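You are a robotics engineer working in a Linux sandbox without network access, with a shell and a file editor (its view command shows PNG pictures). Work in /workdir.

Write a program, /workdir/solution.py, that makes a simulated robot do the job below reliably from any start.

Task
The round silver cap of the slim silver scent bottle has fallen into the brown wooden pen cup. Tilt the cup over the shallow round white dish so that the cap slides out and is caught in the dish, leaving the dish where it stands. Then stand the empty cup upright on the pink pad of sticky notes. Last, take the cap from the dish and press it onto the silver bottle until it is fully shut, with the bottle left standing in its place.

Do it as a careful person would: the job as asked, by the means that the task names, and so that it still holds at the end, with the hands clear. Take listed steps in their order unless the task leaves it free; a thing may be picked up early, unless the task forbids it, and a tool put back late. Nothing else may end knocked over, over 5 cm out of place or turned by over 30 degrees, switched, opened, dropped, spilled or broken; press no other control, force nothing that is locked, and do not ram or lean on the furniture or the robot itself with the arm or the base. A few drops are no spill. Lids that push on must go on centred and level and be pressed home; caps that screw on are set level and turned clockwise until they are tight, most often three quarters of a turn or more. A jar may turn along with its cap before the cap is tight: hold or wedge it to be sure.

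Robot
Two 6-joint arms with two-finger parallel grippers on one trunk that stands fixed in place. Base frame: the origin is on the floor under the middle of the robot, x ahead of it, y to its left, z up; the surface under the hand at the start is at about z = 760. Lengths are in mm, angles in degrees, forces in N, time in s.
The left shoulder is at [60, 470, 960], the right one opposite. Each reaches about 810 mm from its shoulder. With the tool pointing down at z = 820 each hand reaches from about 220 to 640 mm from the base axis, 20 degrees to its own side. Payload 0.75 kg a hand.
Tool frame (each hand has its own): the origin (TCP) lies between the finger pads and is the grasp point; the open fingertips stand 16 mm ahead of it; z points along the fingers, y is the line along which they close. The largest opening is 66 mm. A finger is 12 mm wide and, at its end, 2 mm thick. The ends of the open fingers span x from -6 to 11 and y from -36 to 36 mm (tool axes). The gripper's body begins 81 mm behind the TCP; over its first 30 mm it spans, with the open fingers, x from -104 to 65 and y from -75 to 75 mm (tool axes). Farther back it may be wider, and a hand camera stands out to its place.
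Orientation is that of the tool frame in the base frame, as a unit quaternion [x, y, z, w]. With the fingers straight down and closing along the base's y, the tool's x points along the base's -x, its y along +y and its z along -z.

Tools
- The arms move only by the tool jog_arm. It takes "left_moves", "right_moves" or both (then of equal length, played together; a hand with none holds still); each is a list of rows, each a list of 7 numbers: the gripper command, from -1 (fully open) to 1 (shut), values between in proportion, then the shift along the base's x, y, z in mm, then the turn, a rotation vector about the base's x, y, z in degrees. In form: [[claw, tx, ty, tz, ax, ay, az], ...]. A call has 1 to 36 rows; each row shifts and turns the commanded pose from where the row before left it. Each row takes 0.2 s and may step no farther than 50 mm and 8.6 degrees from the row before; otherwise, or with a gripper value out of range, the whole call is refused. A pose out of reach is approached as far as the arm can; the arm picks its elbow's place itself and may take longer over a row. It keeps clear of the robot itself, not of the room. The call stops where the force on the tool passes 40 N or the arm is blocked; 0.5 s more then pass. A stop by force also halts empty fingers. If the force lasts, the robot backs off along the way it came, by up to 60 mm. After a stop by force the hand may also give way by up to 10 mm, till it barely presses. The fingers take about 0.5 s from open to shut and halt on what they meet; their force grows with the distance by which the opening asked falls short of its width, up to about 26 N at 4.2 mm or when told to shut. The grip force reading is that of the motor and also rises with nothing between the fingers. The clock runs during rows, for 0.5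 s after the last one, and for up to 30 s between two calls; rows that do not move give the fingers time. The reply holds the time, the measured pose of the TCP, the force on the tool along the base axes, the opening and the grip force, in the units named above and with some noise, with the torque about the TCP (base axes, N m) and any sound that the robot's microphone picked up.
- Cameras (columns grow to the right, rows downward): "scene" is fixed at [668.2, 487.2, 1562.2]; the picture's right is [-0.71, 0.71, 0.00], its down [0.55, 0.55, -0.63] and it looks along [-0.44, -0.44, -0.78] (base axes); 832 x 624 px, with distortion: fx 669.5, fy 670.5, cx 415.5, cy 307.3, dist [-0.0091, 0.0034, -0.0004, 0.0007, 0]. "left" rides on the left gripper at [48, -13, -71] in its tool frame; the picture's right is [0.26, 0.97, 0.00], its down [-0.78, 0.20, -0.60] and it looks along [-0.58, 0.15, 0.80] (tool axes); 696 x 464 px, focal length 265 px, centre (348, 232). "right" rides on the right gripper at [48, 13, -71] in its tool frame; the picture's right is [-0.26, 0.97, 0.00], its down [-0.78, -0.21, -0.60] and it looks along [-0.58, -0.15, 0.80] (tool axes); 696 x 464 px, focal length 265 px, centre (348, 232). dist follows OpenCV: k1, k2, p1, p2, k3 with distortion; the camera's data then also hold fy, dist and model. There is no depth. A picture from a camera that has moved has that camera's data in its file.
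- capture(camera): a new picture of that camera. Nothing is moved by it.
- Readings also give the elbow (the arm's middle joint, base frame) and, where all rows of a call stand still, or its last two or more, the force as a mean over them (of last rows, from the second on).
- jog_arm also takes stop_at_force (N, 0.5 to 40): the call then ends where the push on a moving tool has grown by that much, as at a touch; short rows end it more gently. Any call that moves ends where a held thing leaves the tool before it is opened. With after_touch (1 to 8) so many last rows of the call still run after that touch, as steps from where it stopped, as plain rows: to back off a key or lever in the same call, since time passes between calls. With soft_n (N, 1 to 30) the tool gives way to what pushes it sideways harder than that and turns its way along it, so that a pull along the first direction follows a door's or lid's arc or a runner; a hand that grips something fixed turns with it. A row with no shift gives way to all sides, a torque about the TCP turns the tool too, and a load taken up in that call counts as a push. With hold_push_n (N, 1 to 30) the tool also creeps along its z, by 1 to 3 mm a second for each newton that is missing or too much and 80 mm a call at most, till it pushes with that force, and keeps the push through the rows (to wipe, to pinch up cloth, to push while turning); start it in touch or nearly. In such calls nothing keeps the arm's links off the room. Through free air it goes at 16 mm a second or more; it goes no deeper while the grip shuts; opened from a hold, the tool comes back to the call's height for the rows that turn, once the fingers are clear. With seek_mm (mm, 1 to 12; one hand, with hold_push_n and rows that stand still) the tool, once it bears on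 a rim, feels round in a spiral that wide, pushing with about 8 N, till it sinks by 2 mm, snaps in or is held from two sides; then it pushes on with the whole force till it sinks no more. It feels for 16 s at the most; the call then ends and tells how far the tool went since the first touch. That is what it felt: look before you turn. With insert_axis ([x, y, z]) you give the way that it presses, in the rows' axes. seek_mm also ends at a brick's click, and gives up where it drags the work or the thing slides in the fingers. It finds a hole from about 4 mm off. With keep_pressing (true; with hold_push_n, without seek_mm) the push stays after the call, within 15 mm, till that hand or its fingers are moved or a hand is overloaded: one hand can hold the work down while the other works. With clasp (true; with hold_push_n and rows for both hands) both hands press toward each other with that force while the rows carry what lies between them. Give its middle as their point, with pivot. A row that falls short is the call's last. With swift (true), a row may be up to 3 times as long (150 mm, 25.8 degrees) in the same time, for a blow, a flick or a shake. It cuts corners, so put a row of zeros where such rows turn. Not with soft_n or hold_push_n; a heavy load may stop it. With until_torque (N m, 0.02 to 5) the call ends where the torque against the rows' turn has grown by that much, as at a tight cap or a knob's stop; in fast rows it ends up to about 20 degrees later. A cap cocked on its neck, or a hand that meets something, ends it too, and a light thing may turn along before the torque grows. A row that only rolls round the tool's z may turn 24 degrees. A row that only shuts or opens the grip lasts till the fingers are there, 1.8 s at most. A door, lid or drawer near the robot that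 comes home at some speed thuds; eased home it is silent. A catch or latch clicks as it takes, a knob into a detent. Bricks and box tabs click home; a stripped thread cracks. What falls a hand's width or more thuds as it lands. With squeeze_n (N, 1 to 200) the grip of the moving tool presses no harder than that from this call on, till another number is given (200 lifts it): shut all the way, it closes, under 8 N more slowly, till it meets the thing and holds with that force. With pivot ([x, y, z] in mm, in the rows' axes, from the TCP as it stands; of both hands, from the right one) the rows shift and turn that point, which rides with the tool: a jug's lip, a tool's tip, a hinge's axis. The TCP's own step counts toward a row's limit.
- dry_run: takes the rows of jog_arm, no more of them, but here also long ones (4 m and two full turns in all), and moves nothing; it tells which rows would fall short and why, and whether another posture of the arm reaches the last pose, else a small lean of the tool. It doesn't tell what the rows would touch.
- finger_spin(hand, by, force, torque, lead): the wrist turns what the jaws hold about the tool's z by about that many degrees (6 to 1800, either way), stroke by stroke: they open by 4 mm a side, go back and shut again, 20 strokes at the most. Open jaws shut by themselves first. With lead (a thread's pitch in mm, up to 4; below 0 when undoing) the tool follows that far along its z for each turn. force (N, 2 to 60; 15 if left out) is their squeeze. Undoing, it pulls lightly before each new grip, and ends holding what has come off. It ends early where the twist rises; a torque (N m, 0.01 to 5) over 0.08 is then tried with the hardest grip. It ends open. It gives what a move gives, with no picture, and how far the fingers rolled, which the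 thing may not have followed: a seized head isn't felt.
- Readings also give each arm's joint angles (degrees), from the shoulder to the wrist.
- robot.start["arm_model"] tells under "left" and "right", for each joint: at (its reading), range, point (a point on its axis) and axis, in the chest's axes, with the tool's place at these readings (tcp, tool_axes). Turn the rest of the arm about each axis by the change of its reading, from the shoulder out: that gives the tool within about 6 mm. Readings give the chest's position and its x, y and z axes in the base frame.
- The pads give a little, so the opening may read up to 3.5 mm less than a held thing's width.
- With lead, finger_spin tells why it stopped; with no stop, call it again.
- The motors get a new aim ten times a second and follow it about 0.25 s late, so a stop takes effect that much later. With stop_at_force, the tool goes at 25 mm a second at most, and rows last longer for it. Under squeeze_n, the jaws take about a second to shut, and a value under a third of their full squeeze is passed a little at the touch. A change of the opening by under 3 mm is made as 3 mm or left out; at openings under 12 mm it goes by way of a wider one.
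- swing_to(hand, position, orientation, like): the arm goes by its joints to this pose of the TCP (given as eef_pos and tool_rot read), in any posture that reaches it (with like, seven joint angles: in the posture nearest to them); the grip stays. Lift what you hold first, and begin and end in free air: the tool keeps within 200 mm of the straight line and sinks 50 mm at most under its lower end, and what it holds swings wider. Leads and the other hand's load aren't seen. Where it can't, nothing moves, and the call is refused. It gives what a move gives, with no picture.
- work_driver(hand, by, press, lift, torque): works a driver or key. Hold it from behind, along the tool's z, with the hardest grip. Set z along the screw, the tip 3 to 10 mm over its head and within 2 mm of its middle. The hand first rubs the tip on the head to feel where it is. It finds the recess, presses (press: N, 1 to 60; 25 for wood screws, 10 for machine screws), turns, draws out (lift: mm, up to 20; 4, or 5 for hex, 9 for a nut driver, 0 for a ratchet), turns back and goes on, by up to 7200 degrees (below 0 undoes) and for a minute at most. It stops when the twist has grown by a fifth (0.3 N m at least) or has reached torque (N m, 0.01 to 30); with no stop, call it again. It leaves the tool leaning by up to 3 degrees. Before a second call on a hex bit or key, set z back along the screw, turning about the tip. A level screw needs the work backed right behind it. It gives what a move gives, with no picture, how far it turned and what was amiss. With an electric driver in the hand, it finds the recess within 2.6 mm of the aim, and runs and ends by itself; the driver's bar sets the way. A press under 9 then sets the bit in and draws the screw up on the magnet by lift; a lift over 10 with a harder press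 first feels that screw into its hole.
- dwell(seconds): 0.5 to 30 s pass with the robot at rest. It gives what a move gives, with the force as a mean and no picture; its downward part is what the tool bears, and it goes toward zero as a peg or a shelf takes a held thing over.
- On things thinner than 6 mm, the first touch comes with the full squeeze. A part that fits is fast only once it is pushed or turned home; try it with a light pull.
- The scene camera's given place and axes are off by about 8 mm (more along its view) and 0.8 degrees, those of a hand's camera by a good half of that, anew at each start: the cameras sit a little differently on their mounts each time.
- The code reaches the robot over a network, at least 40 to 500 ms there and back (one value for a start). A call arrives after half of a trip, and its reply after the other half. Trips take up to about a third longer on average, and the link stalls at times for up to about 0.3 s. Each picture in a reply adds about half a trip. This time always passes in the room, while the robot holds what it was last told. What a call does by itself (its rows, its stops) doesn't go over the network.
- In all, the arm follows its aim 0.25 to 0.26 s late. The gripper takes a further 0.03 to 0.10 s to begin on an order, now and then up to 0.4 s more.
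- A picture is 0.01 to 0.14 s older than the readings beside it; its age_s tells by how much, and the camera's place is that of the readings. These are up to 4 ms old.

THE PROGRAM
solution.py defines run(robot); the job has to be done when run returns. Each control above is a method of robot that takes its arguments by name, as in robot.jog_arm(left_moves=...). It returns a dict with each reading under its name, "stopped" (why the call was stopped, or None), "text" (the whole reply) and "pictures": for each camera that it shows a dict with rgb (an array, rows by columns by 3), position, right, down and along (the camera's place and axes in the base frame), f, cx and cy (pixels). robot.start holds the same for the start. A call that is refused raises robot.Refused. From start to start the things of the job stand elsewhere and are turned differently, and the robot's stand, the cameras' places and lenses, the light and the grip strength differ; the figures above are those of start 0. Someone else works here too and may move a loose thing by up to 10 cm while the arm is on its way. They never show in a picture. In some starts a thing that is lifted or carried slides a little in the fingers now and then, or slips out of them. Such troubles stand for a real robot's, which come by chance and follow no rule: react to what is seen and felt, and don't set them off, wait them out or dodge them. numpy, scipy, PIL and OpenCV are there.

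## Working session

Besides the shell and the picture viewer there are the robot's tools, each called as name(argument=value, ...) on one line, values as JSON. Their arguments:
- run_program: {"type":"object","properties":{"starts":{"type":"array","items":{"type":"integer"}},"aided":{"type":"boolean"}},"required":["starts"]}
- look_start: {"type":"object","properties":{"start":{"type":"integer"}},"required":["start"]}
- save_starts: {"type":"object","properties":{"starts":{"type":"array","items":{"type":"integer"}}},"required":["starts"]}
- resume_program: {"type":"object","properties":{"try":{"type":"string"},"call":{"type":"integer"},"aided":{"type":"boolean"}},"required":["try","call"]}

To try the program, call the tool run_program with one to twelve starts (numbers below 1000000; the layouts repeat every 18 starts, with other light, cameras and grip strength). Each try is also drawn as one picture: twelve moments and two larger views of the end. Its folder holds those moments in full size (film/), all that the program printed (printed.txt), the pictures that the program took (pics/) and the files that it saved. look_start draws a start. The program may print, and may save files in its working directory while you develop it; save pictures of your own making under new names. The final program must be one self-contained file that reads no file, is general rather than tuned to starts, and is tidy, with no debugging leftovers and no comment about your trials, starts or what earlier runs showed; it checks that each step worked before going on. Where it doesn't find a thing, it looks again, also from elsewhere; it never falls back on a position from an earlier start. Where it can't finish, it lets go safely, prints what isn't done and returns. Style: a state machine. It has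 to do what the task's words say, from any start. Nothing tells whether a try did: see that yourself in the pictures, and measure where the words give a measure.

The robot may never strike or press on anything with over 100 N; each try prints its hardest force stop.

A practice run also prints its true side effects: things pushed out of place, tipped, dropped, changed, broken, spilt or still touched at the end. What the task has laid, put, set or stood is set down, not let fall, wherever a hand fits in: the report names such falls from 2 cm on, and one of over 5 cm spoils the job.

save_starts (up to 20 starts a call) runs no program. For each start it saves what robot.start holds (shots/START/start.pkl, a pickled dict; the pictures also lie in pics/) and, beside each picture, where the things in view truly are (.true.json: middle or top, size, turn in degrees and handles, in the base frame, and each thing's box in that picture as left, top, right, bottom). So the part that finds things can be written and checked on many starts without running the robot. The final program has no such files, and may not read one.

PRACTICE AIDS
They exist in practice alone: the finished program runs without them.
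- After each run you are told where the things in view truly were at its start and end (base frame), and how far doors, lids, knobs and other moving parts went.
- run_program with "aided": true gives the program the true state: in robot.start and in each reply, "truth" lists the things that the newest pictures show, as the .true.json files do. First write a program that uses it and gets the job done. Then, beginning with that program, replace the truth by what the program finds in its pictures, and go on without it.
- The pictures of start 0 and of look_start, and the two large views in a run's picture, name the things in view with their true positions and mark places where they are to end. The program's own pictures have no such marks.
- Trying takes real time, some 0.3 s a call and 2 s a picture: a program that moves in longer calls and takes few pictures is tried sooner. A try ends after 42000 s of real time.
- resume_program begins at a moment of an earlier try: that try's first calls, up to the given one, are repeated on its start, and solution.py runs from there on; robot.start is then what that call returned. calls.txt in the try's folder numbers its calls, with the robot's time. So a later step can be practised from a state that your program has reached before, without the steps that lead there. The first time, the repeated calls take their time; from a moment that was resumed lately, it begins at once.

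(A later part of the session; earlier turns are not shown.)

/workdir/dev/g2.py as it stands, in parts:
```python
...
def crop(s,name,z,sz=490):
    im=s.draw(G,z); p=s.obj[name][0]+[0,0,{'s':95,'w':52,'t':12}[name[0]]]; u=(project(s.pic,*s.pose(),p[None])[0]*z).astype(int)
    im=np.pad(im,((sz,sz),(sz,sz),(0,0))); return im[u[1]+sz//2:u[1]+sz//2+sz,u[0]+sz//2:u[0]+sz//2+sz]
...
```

run_program(starts=[400,401,402,403,404,405,406,407,408,409,410,411])

```text
start 400: the program ran to its end; ended at 458 s after 208 calls; force stops 0; side effects: none; picture: runs/055_start400/film.png
truly, at the start (base frame, mm): wooden pen cup middle [456.0, 66.0, 812.0], turned 24.0 degrees; trinket dish middle [384.0, -84.0, 772.0], turned 162.0 degrees; sticky notes middle [361.0, 178.0, 765.0], turned 98.0 degrees; silver scent bottle middle [524.0, -176.0, 819.0], turned 146.0 degrees; silver bottle cap middle [456.0, 66.0, 787.0], turned 24.0 degrees; mobile phone middle [575.0, 325.0, 765.0], turned 76.0 degrees
truly, at the end (base frame, mm): wooden pen cup middle [362.0, 174.0, 822.0], turned -15.0 degrees; trinket dish middle [384.0, -84.0, 772.0], turned 162.0 degrees; sticky notes middle [361.0, 178.0, 765.0], turned 98.0 degrees; silver scent bottle middle [522.0, -176.0, 819.0], turned 144.0 degrees; teaspoon middle [540.0, -470.0, 767.0], turned -78.0 degrees
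truly, parts that move: dial turns from 0 (shut) to 355 (open) degrees: 0 at the start, 0 to 0 on the way, 0 at the end; kettle lid turns from 0 (shut) to 82 (open) degrees: -0 at the start, -0 to -0 on the way, -0 at the end; kettle switch turns from 0 (shut) to 14 (open) degrees: 0 at the start, 0 to 0 on the way, 0 at the end
Done: tilting the cap out of the cup into the dish
Done: standing the cup on the pad
Done: pressing the cap home on the bottle

start 401: the program ran to its end; ended at 296 s after 163 calls; force stops 0; side effects: none; picture: runs/055_start401/film.png
truly, at the start (base frame, mm): wooden pen cup middle [479.0, 24.0, 812.0], turned -53.0 degrees; trinket dish middle [406.0, -117.0, 772.0], turned -71.0 degrees; sticky notes middle [458.0, 144.0, 765.0], turned -135.0 degrees; silver scent bottle middle [514.0, -184.0, 819.0], turned -45.0 degrees
truly, at the end (base frame, mm): wooden pen cup middle [452.0, 143.0, 822.0], turned -38.0 degrees; trinket dish middle [406.0, -117.0, 772.0], turned -71.0 degrees; sticky notes middle [458.0, 144.0, 765.0], turned -135.0 degrees; silver scent bottle middle [514.0, -185.0, 819.0], turned -47.0 degrees
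truly, parts that move: dial turns from 0 (shut) to 355 (open) degrees: 0 at the start, 0 to 0 on the way, 0 at the end; kettle lid turns from 0 (shut) to 82 (open) degrees: -0 at the start, -0 to -0 on the way, -0 at the end
Done: tilting the cap out of the cup into the dish
Done: standing the cup on the pad
Done: pressing the cap home on the bottle

start 402: the program ran to its end; ended at 325 s after 180 calls; force stops 0; side effects: none; picture: runs/055_start402/film.png
truly, at the start (base frame, mm): wooden pen cup middle [398.0, 193.0, 812.0], turned -29.0 degrees; trinket dish middle [425.0, 26.0, 772.0], turned 64.0 degrees; sticky notes middle [454.0, 423.0, 765.0], turned -52.0 degrees; silver scent bottle middle [404.0, -135.0, 819.0], turned -45.0 degrees; silver bottle cap middle [398.0, 193.0, 787.0], turned -29.0 degrees
truly, at the end (base frame, mm): wooden pen cup middle [458.0, 421.0, 822.0], turned 21.0 degrees; trinket dish middle [425.0, 26.0, 772.0], turned 64.0 degrees; sticky notes middle [454.0, 423.0, 765.0], turned -52.0 degrees; silver scent bottle middle [404.0, -135.0, 819.0], turned -45.0 degrees; silver bottle cap middle [404.0, -135.0, 886.0], turned -130.0 degrees
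truly, parts that move: spray bottle trigger turns from 0 (shut) to 20 (open) degrees: -0 at the start, -0 to -0 on the way, -0 at the end; desk fan vanes turns from 0 (shut) to 180 (open) degrees: 0 at the start, 0 to 0 on the way, 0 at the end; kettle switch turns from 0 (shut) to 14 (open) degrees: 0 at the start, 0 to 0 on the way, 0 at the end
Done: tilting the cap out of the cup into the dish
Done: standing the cup on the pad
Done: pressing the cap home on the bottle

start 403: the program ran to its end; ended at 415 s after 303 calls; force stops 0; side effects: none; picture: runs/055_start403/film.png
truly, at the start (base frame, mm): wooden pen cup middle [330.0, 295.0, 812.0], turned 45.0 degrees; trinket dish middle [375.0, 143.0, 772.0], turned -117.0 degrees; sticky notes middle [361.0, 501.0, 765.0], turned 121.0 degrees; silver scent bottle middle [456.0, -53.0, 819.0], turned 171.0 degrees; mobile phone middle [525.0, 575.0, 765.0], turned 76.0 degrees; power bank middle [515.0, 675.0, 771.0], turned 108.0 degrees; teaspoon middle [490.0, -220.0, 767.0], turned -78.0 degrees; mug middle [595.0, -180.0, 807.0], turned -80.0 degrees; grey lead plug middle [641.0, 538.0, 763.0], turned 113.0 degrees
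truly, at the end (base frame, mm): wooden pen cup middle [358.0, 497.0, 822.0], turned -177.0 degrees; trinket dish middle [375.0, 143.0, 772.0], turned -117.0 degrees; sticky notes middle [361.0, 501.0, 765.0], turned 121.0 degrees; silver scent bottle middle [457.0, -50.0, 819.0], turned 179.0 degrees; sponge middle [540.0, -510.0, 776.0]; mobile phone middle [525.0, 575.0, 765.0], turned 76.0 degrees
truly, parts that move: dial turns from 0 (shut) to 355 (open) degrees: 0 at the start, 0 to 0 on the way, 0 at the end; kettle lid turns from 0 (shut) to 82 (open) degrees: -0 at the start, -0 to -0 on the way, -0 at the end; kettle switch turns from 0 (shut) to 14 (open) degrees: 0 at the start, 0 to 0 on the way, 0 at the end
Done: tilting the cap out of the cup into the dish
Done: standing the cup on the pad
Done: pressing the cap home on the bottle

start 404: the program ran to its end; ended at 283 s after 159 calls; force stops 0; side effects: none; picture: runs/055_start404/film.png
truly, at the start (base frame, mm): wooden pen cup middle [608.0, 241.0, 812.0], turned 174.0 degrees; trinket dish middle [498.0, 70.0, 772.0], turned -82.0 degrees; sticky notes middle [496.0, 363.0, 765.0], turned -142.0 degrees; silver scent bottle middle [436.0, -60.0, 819.0], turned -161.0 degrees
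truly, at the end (base frame, mm): wooden pen cup middle [500.0, 363.0, 822.0], turned -177.0 degrees; trinket dish middle [498.0, 70.0, 772.0], turned -82.0 degrees; sticky notes middle [496.0, 363.0, 765.0], turned -142.0 degrees; silver scent bottle middle [436.0, -59.0, 819.0], turned -164.0 degrees
truly, parts that move: dial turns from 0 (shut) to 355 (open) degrees: 0 at the start, 0 to 0 on the way, 0 at the end
Done: tilting the cap out of the cup into the dish
Done: standing the cup on the pad
Done: pressing the cap home on the bottle

start 405: the program ran to its end; ended at 330 s after 165 calls; force stops 0; side effects: none; picture: runs/055_start405/film.png
truly, at the start (base frame, mm): wooden pen cup middle [355.0, 146.0, 812.0], turned -105.0 degrees; trinket dish middle [361.0, -25.0, 772.0], turned -16.0 degrees; sticky notes middle [424.0, 334.0, 765.0], turned -124.0 degrees; silver scent bottle middle [476.0, -137.0, 819.0], turned -52.0 degrees; silver bottle cap middle [355.0, 146.0, 787.0], turned -105.0 degrees; mobile phone middle [575.0, 425.0, 765.0], turned 76.0 degrees; mug middle [645.0, -330.0, 807.0], turned -80.0 degrees
truly, at the end (base frame, mm): wooden pen cup middle [432.0, 321.0, 822.0], turned -52.0 degrees; trinket dish middle [361.0, -25.0, 772.0], turned -17.0 degrees; sticky notes middle [424.0, 334.0, 765.0], turned -124.0 degrees; silver scent bottle middle [475.0, -137.0, 819.0], turned -52.0 degrees
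truly, parts that move: dial turns from 0 (shut) to 355 (open) degrees: 0 at the start, 0 to 0 on the way, 0 at the end; iron heat dial turns from 0 (shut) to 270 (open) degrees: 0 at the start, 0 to 0 on the way, 0 at the end; kitchen scale tare button slides from 0 (shut) to 2 (open) mm: -0 at the start, -0 to -0 on the way, -0 at the end; kettle switch turns from 0 (shut) to 14 (open) degrees: 0 at the start, 0 to 0 on the way, 0 at the end; kettle lid turns from 0 (shut) to 82 (open) degrees: -0 at the start, -0 to -0 on the way, -0 at the end
Done: tilting the cap out of the cup into the dish
Done: standing the cup on the pad
Done: pressing the cap home on the bottle

start 406: the program ran to its end; ended at 353 s after 167 calls; force stops 0; side effects: none; picture: runs/055_start406/film.png
truly, at the start (base frame, mm): wooden pen cup middle [403.0, 294.0, 812.0], turned 67.0 degrees; trinket dish middle [530.0, 246.0, 772.0], turned 164.0 degrees; sticky notes middle [445.0, 408.0, 765.0], turned -156.0 degrees; silver scent bottle middle [510.0, 53.0, 819.0], turned 51.0 degrees; silver bottle cap middle [403.0, 294.0, 787.0], turned 67.0 degrees; sponge middle [640.0, -510.0, 776.0]; spray bottle trigger middle [764.0, -474.0, 985.0], turned to -0.0 degrees (shut 0.0, open 20.0); lid middle [770.0, -360.0, 970.0], turned -90.0 degrees; teaspoon middle [590.0, -220.0, 767.0], turned -78.0 degrees; spray bottle middle [770.0, -510.0, 895.0], turned -80.0 degrees; water bottle middle [770.0, -360.0, 866.0], turned -90.0 degrees
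truly, at the end (base frame, mm): wooden pen cup middle [434.0, 411.0, 822.0], turned 141.0 degrees; trinket dish middle [530.0, 246.0, 772.0], turned 164.0 degrees; sticky notes middle [445.0, 408.0, 765.0], turned -157.0 degrees; silver scent bottle middle [509.0, 54.0, 819.0], turned 51.0 degrees
truly, parts that move: spray bottle trigger turns from 0 (shut) to 20 (open) degrees: -0 at the start, -0 to -0 on the way, -0 at the end; dial turns from 0 (shut) to 355 (open) degrees: 0 at the start, 0 to 0 on the way, 0 at the end; kitchen scale tare button slides from 0 (shut) to 2 (open) mm: -0 at the start, -0 to -0 on the way, -0 at the end; kettle switch turns from 0 (shut) to 14 (open) degrees: 0 at the start, 0 to 0 on the way, 0 at the end
Done: tilting the cap out of the cup into the dish
Done: standing the cup on the pad
Done: pressing the cap home on the bottle

start 407: the program ran to its end; ended at 465 s after 221 calls; force stops 0; side effects: none; picture: runs/055_start407/film.png
truly, at the start (base frame, mm): wooden pen cup middle [415.0, 67.0, 812.0], turned 141.0 degrees; trinket dish middle [431.0, -117.0, 772.0], turned -87.0 degrees; sticky notes middle [544.0, 11.0, 765.0], turned -156.0 degrees; silver scent bottle middle [429.0, -221.0, 819.0], turned -70.0 degrees
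truly, at the end (base frame, mm): wooden pen cup middle [545.0, 12.0, 822.0], turned 90.0 degrees; trinket dish middle [431.0, -117.0, 772.0], turned -87.0 degrees; sticky notes middle [544.0, 11.0, 765.0], turned -156.0 degrees; silver scent bottle middle [428.0, -220.0, 819.0], turned -70.0 degrees; silver bottle cap middle [428.0, -220.0, 886.0], turned 110.0 degrees
truly, parts that move: dial turns from 0 (shut) to 355 (open) degrees: 0 at the start, 0 to 0 on the way, 0 at the end
Setback in take_cap: the right arm was stopped (stopped in row 6 (right hand): the held thing left the tool; the commanded pose is now the measured one).
Done: tilting the cap out of the cup into the dish
Done: standing the cup on the pad
Done: pressing the cap home on the bottle

start 408: the program ran to its end; ended at 395 s after 212 calls; force stops 0; side effects: none; picture: runs/055_start408/film.png
truly, at the start (base frame, mm): wooden pen cup middle [433.0, 176.0, 812.0], turned 36.0 degrees; trinket dish middle [447.0, 10.0, 772.0], turned -36.0 degrees; sticky notes middle [460.0, 312.0, 765.0], turned -97.0 degrees; silver scent bottle middle [464.0, -138.0, 819.0], turned 40.0 degrees; silver bottle cap middle [433.0, 176.0, 787.0], turned 36.0 degrees
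truly, at the end (base frame, mm): wooden pen cup middle [463.0, 308.0, 822.0], turned 83.0 degrees; trinket dish middle [447.0, 10.0, 772.0], turned -36.0 degrees; sticky notes middle [460.0, 312.0, 765.0], turned -97.0 degrees; silver scent bottle middle [456.0, -140.0, 819.0], turned 40.0 degrees; silver bottle cap middle [456.0, -140.0, 886.0], turned 61.0 degrees; teaspoon middle [540.0, -370.0, 767.0], turned -78.0 degrees
truly, parts that move: dial turns from 0 (shut) to 355 (open) degrees: 0 at the start, 0 to 0 on the way, 0 at the end; kitchen scale tare button slides from 0 (shut) to 2 (open) mm: -0 at the start, -0 to -0 on the way, -0 at the end; kettle switch turns from 0 (shut) to 14 (open) degrees: 0 at the start, 0 to 0 on the way, 0 at the end
Setback in reach_bottle: the right arm fell short of its aim.
Done: tilting the cap out of the cup into the dish
Done: standing the cup on the pad
Done: pressing the cap home on the bottle

start 409: the program ran to its end; ended at 473 s after 208 calls; force stops 0; side effects: none; picture: runs/055_start409/film.png
truly, at the start (base frame, mm): wooden pen cup middle [418.0, 260.0, 812.0], turned 153.0 degrees; trinket dish middle [347.0, 86.0, 772.0], turned 91.0 degrees; sticky notes middle [411.0, 409.0, 765.0], turned 82.0 degrees; silver scent bottle middle [457.0, -38.0, 819.0], turned -30.0 degrees; mobile phone middle [525.0, 525.0, 765.0], turned 76.0 degrees; power bank middle [515.0, 625.0, 771.0], turned 108.0 degrees; grey lead plug middle [641.0, 488.0, 763.0], turned 113.0 degrees; mug middle [595.0, -230.0, 807.0], turned -80.0 degrees; teaspoon middle [490.0, -270.0, 767.0], turned -78.0 degrees
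truly, at the end (base frame, mm): wooden pen cup middle [408.0, 411.0, 822.0], turned 172.0 degrees; trinket dish middle [347.0, 85.0, 772.0], turned 91.0 degrees; sticky notes middle [411.0, 409.0, 765.0], turned 82.0 degrees; silver scent bottle middle [457.0, -38.0, 819.0], turned -30.0 degrees; mobile phone middle [525.0, 525.0, 765.0], turned 76.0 degrees; power bank middle [515.0, 625.0, 771.0], turned 108.0 degrees; sponge middle [540.0, -560.0, 776.0]
truly, parts that move: dial turns from 0 (shut) to 355 (open) degrees: 0 at the start, 0 to 0 on the way, 0 at the end; kettle switch turns from 0 (shut) to 14 (open) degrees: 0 at the start, 0 to 0 on the way, 0 at the end; kettle lid turns from 0 (shut) to 82 (open) degrees: -0 at the start, -0 to -0 on the way, -0 at the end
Done: tilting the cap out of the cup into the dish
Done: standing the cup on the pad
Done: pressing the cap home on the bottle

start 410: the program ran to its end; ended at 480 s after 230 calls; force stops 0; side effects: none; picture: runs/055_start410/film.png
truly, at the start (base frame, mm): wooden pen cup middle [487.0, 248.0, 812.0], turned 91.0 degrees; trinket dish middle [471.0, 95.0, 772.0], turned 118.0 degrees; sticky notes middle [380.0, 324.0, 765.0], turned 115.0 degrees; silver scent bottle middle [424.0, -116.0, 819.0], turned -115.0 degrees; silver bottle cap middle [487.0, 248.0, 787.0], turned 91.0 degrees; mug middle [645.0, -230.0, 807.0], turned -80.0 degrees; teaspoon middle [540.0, -270.0, 767.0], turned -78.0 degrees; mug middle [715.0, -130.0, 807.0], turned -125.0 degrees
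truly, at the end (base frame, mm): wooden pen cup middle [386.0, 319.0, 822.0], turned -13.0 degrees; trinket dish middle [472.0, 93.0, 772.0], turned 118.0 degrees; sticky notes middle [380.0, 324.0, 765.0], turned 115.0 degrees; silver scent bottle middle [423.0, -115.0, 819.0], turned -115.0 degrees; silver bottle cap middle [423.0, -115.0, 886.0], turned -158.0 degrees
truly, parts that move: iron heat dial turns from 0 (shut) to 270 (open) degrees: 0 at the start, 0 to 0 on the way, 0 at the end; dial turns from 0 (shut) to 355 (open) degrees: 0 at the start, 0 to 0 on the way, 0 at the end; kettle lid turns from 0 (shut) to 82 (open) degrees: -0 at the start, -0 to -0 on the way, -0 at the end; kettle switch turns from 0 (shut) to 14 (open) degrees: 0 at the start, 0 to 0 on the way, 0 at the end
Setback in reach_bottle: the left arm was stopped (stopped in row 4 (left hand): the held thing left the tool; the commanded pose is now the measured one).
Done: tilting the cap out of the cup into the dish
Done: standing the cup on the pad
Done: pressing the cap home on the bottle

start 411: the program ran to its end; ended at 450 s after 216 calls; force stops 0; side effects: none; picture: runs/055_start411/film.png
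truly, at the start (base frame, mm): wooden pen cup middle [443.0, 166.0, 812.0], turned 102.0 degrees; trinket dish middle [468.0, 6.0, 772.0], turned -1.0 degrees; sticky notes middle [396.0, 339.0, 765.0], turned -74.0 degrees; silver scent bottle middle [404.0, -95.0, 819.0], turned 124.0 degrees; mug middle [645.0, -330.0, 807.0], turned -80.0 degrees; teaspoon middle [540.0, -370.0, 767.0], turned -78.0 degrees
truly, at the end (base frame, mm): wooden pen cup middle [400.0, 337.0, 822.0], turned 130.0 degrees; trinket dish middle [468.0, 6.0, 772.0], turned -1.0 degrees; sticky notes middle [396.0, 339.0, 765.0], turned -74.0 degrees; silver scent bottle middle [403.0, -96.0, 819.0], turned 124.0 degrees; teaspoon middle [540.0, -370.0, 767.0], turned -78.0 degrees
truly, parts that move: dial turns from 0 (shut) to 355 (open) degrees: 0 at the start, 0 to 0 on the way, 0 at the end; kettle switch turns from 0 (shut) to 14 (open) degrees: 0 at the start, 0 to 0 on the way, 0 at the end; kettle lid turns from 0 (shut) to 82 (open) degrees: -0 at the start, -0 to -0 on the way, -0 at the end; spray bottle trigger turns from 0 (shut) to 20 (open) degrees: -0 at the start, -0 to -0 on the way, -0 at the end; desk fan vanes turns from 0 (shut) to 180 (open) degrees: 0 at the start, 0 to 0 on the way, 0 at the end
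Done: tilting the cap out of the cup into the dish
Done: standing the cup on the pad
Done: pressing the cap home on the bottle
```

```bash
cd /workdir; ls runs/055_start410 runs/055_start410/film | head -30 | tr '\n' ' '; tail -n 30 runs/055_start400/calls.txt | cut -c1-100 | tail -n 8; python3 -c "
from PIL import Image
o=Image.new('RGB',(1680,900))
for k in range(12): o.paste(Image.open(f'runs/055_start{400+k}/film.png').crop((40,600,600,1000)).resize((420,300),Image.LANCZOS),(420*(k%4),300*(k//4)))
o.save('tmp/m.png')"
```

```text
runs/055_start410: calls.txt film film.png pics printed.txt solution.py  runs/055_start410/film: 00_0s.png 01_25s.png 02_51s.png 03_78s.png 04_109s.png 05_125s.png 06_159s.png 07_216s.png 08_276s.png 09_325s.png 10_409s.png 11_480s.png 198 442.7 s jog_arm
199 443.8 s jog_arm
200 444.9 s jog_arm
201 446.1 s jog_arm
202 447.3 s jog_arm
203 449.1 s jog_arm
204 456.6 s jog_arm
205 457.1 s capture
```

View /workdir/tmp/m.png

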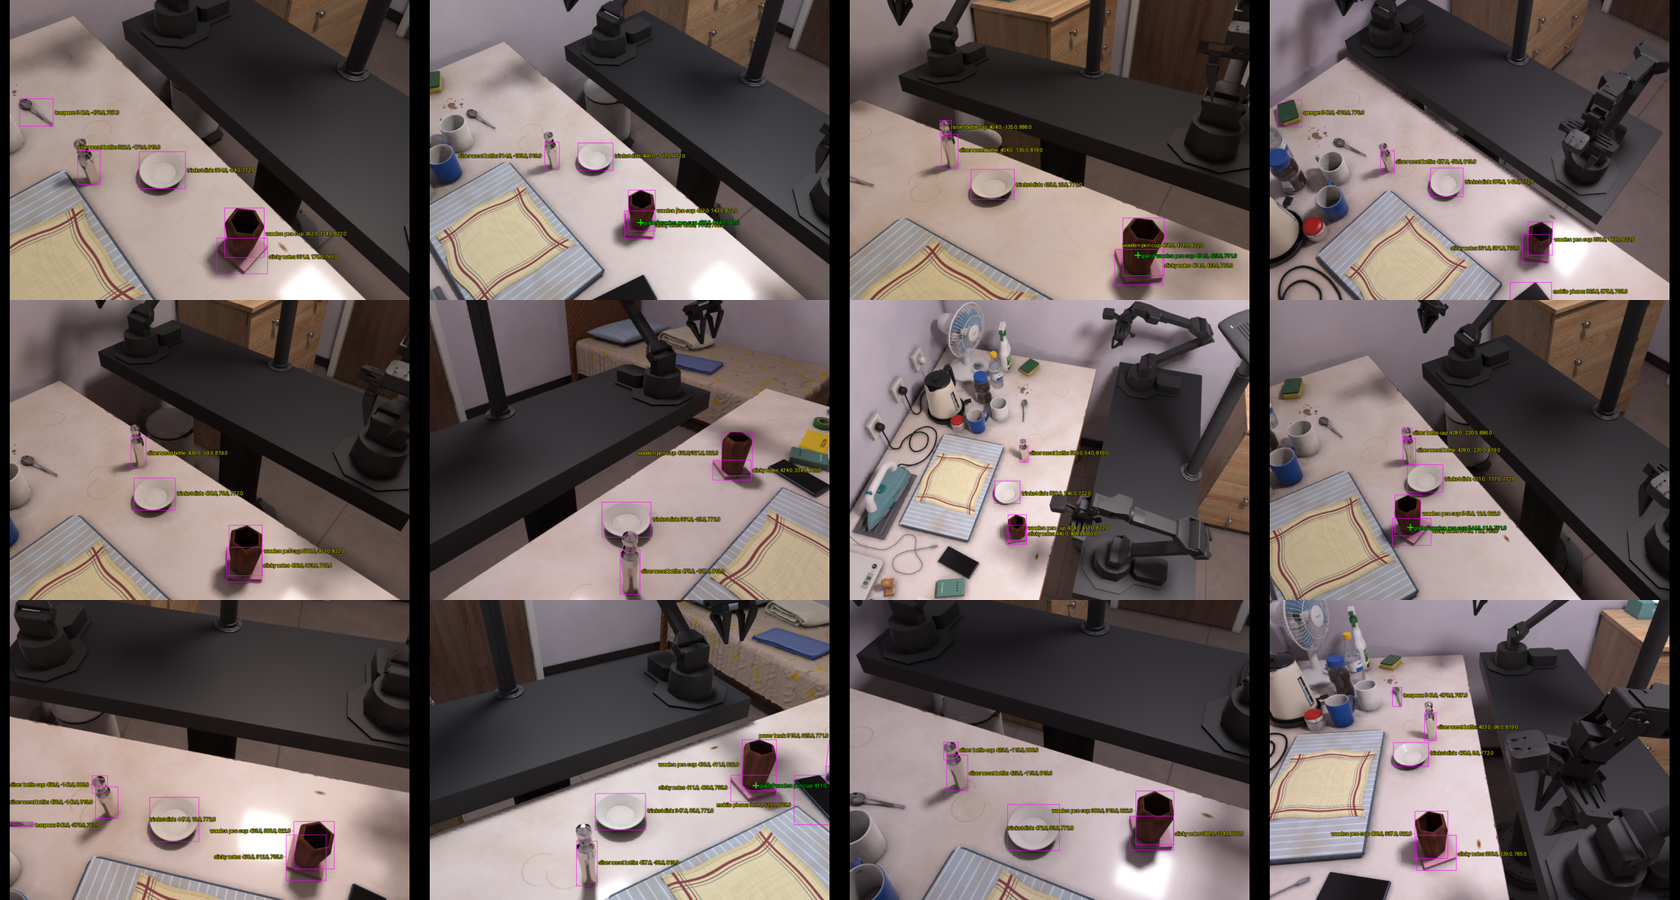

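```bash
cd /workdir; cmp solution.py tmp/final.py && echo same; wc -l solution.py; ls; ls runs | tail -15; for d in runs/055_*; do echo "== $d"; cat $d/printed.txt | head -30; done
```

```text
same
2340 solution.py
dev
old
pics
runs
shots
solution.py
src
start0
tmp
054_start321
054_start322
054_start323
055_start400
055_start401
055_start402
055_start403
055_start404
055_start405
055_start406
055_start407
055_start408
055_start409
055_start410
055_start411
== runs/055_start400
Done: tilting the cap out of the cup into the dish
Done: standing the cup on the pad
Done: pressing the cap home on the bottle
== runs/055_start401
Done: tilting the cap out of the cup into the dish
Done: standing the cup on the pad
Done: pressing the cap home on the bottle
== runs/055_start402
Done: tilting the cap out of the cup into the dish
Done: standing the cup on the pad
Done: pressing the cap home on the bottle
== runs/055_start403
Done: tilting the cap out of the cup into the dish
Done: standing the cup on the pad
Done: pressing the cap home on the bottle
== runs/055_start404
Done: tilting the cap out of the cup into the dish
Done: standing the cup on the pad
Done: pressing the cap home on the bottle
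== runs/055_start405
Done: tilting the cap out of the cup into the dish
Done: standing the cup on the pad
Done: pressing the cap home on the bottle
== runs/055_start406
Done: tilting the cap out of the cup into the dish
Done: standing the cup on the pad
Done: pressing the cap home on the bottle
== runs/055_start407
Setback in take_cap: the right arm was stopped (stopped in row 6 (right hand): the held thing left the tool; the commanded pose is now the measured one).
Done: tilting the cap out of the cup into the dish
Done: standing the cup on the pad
Done: pressing the cap home on the bottle
== runs/055_start408
Setback in reach_bottle: the right arm fell short of its aim.
Done: tilting the cap out of the cup into the dish
Done: standing the cup on the pad
Done: pressing the cap home on the bottle
== runs/055_start409
Done: tilting the cap out of the cup into the dish
Done: standing the cup on the pad
Done: pressing the cap home on the bottle
== runs/055_start410
Setback in reach_bottle: the left arm was stopped (stopped in row 4 (left hand): the held thing left the tool; the commanded pose is now the measured one).
Done: tilting the cap out of the cup into the dish
Done: standing the cup on the pad
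Done: pressing the cap home on the bottle
== runs/055_start411
Done: tilting the cap out of the cup into the dish
Done: standing the cup on the pad
Done: pressing the cap home on the bottle
```

```bash
cd /workdir; grep -n "open(\|np.load\|imread\|pickle\|imwrite\|truth\|start 0\|trial\|earlier run" solution.py | head; sed -n 1,60p solution.py
```

```text
"""Pour the scent bottle's cap from the pen cup into the dish, stand the cup on the
sticky notes, and press the cap onto the bottle.

Lengths are in mm and angles in degrees. A pose is a 4 x 4 matrix in the base frame.
A thing's own frame has its origin in the middle of its foot and z along its axis.
"""
import collections
import contextlib
import copy
import functools
import itertools
import math
import re

import cv2
import numpy as np
from scipy.spatial.transform import Rotation

TABLE = 760.0
UP = np.array([0.0, 0.0, 1.0])


# ---------------------------------------------------------------- rigid motions

def turn(vector):
    return cv2.Rodrigues(np.radians(np.asarray(vector, float)))[0]


def turn_vector(rotation):
    return Rotation.from_matrix(rotation).as_rotvec(degrees=True)


def about_y(angle):
    c, s = math.cos(math.radians(angle)), math.sin(math.radians(angle))
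    return np.array([[c, 0, s], [0, 1, 0], [-s, 0, c]])


def about_z(angle):
    c, s = math.cos(math.radians(angle)), math.sin(math.radians(angle))
    return np.array([[c, -s, 0], [s, c, 0], [0, 0, 1]])


def aim(heading, pitch, roll=0.0):
    """Axes whose z has this heading and points down by pitch."""
    return about_z(heading) @ about_y(90 + pitch) @ about_z(roll)


def pose(place=(0, 0, 0), axes=None):
    result = np.eye(4)
    result[:3, 3] = place
    if axes is not None:
        result[:3, :3] = axes
    return result


def inverse(frame):
    return pose(-frame[:3, 3] @ frame[:3, :3], frame[:3, :3].T)


def carry(frame, points):
```

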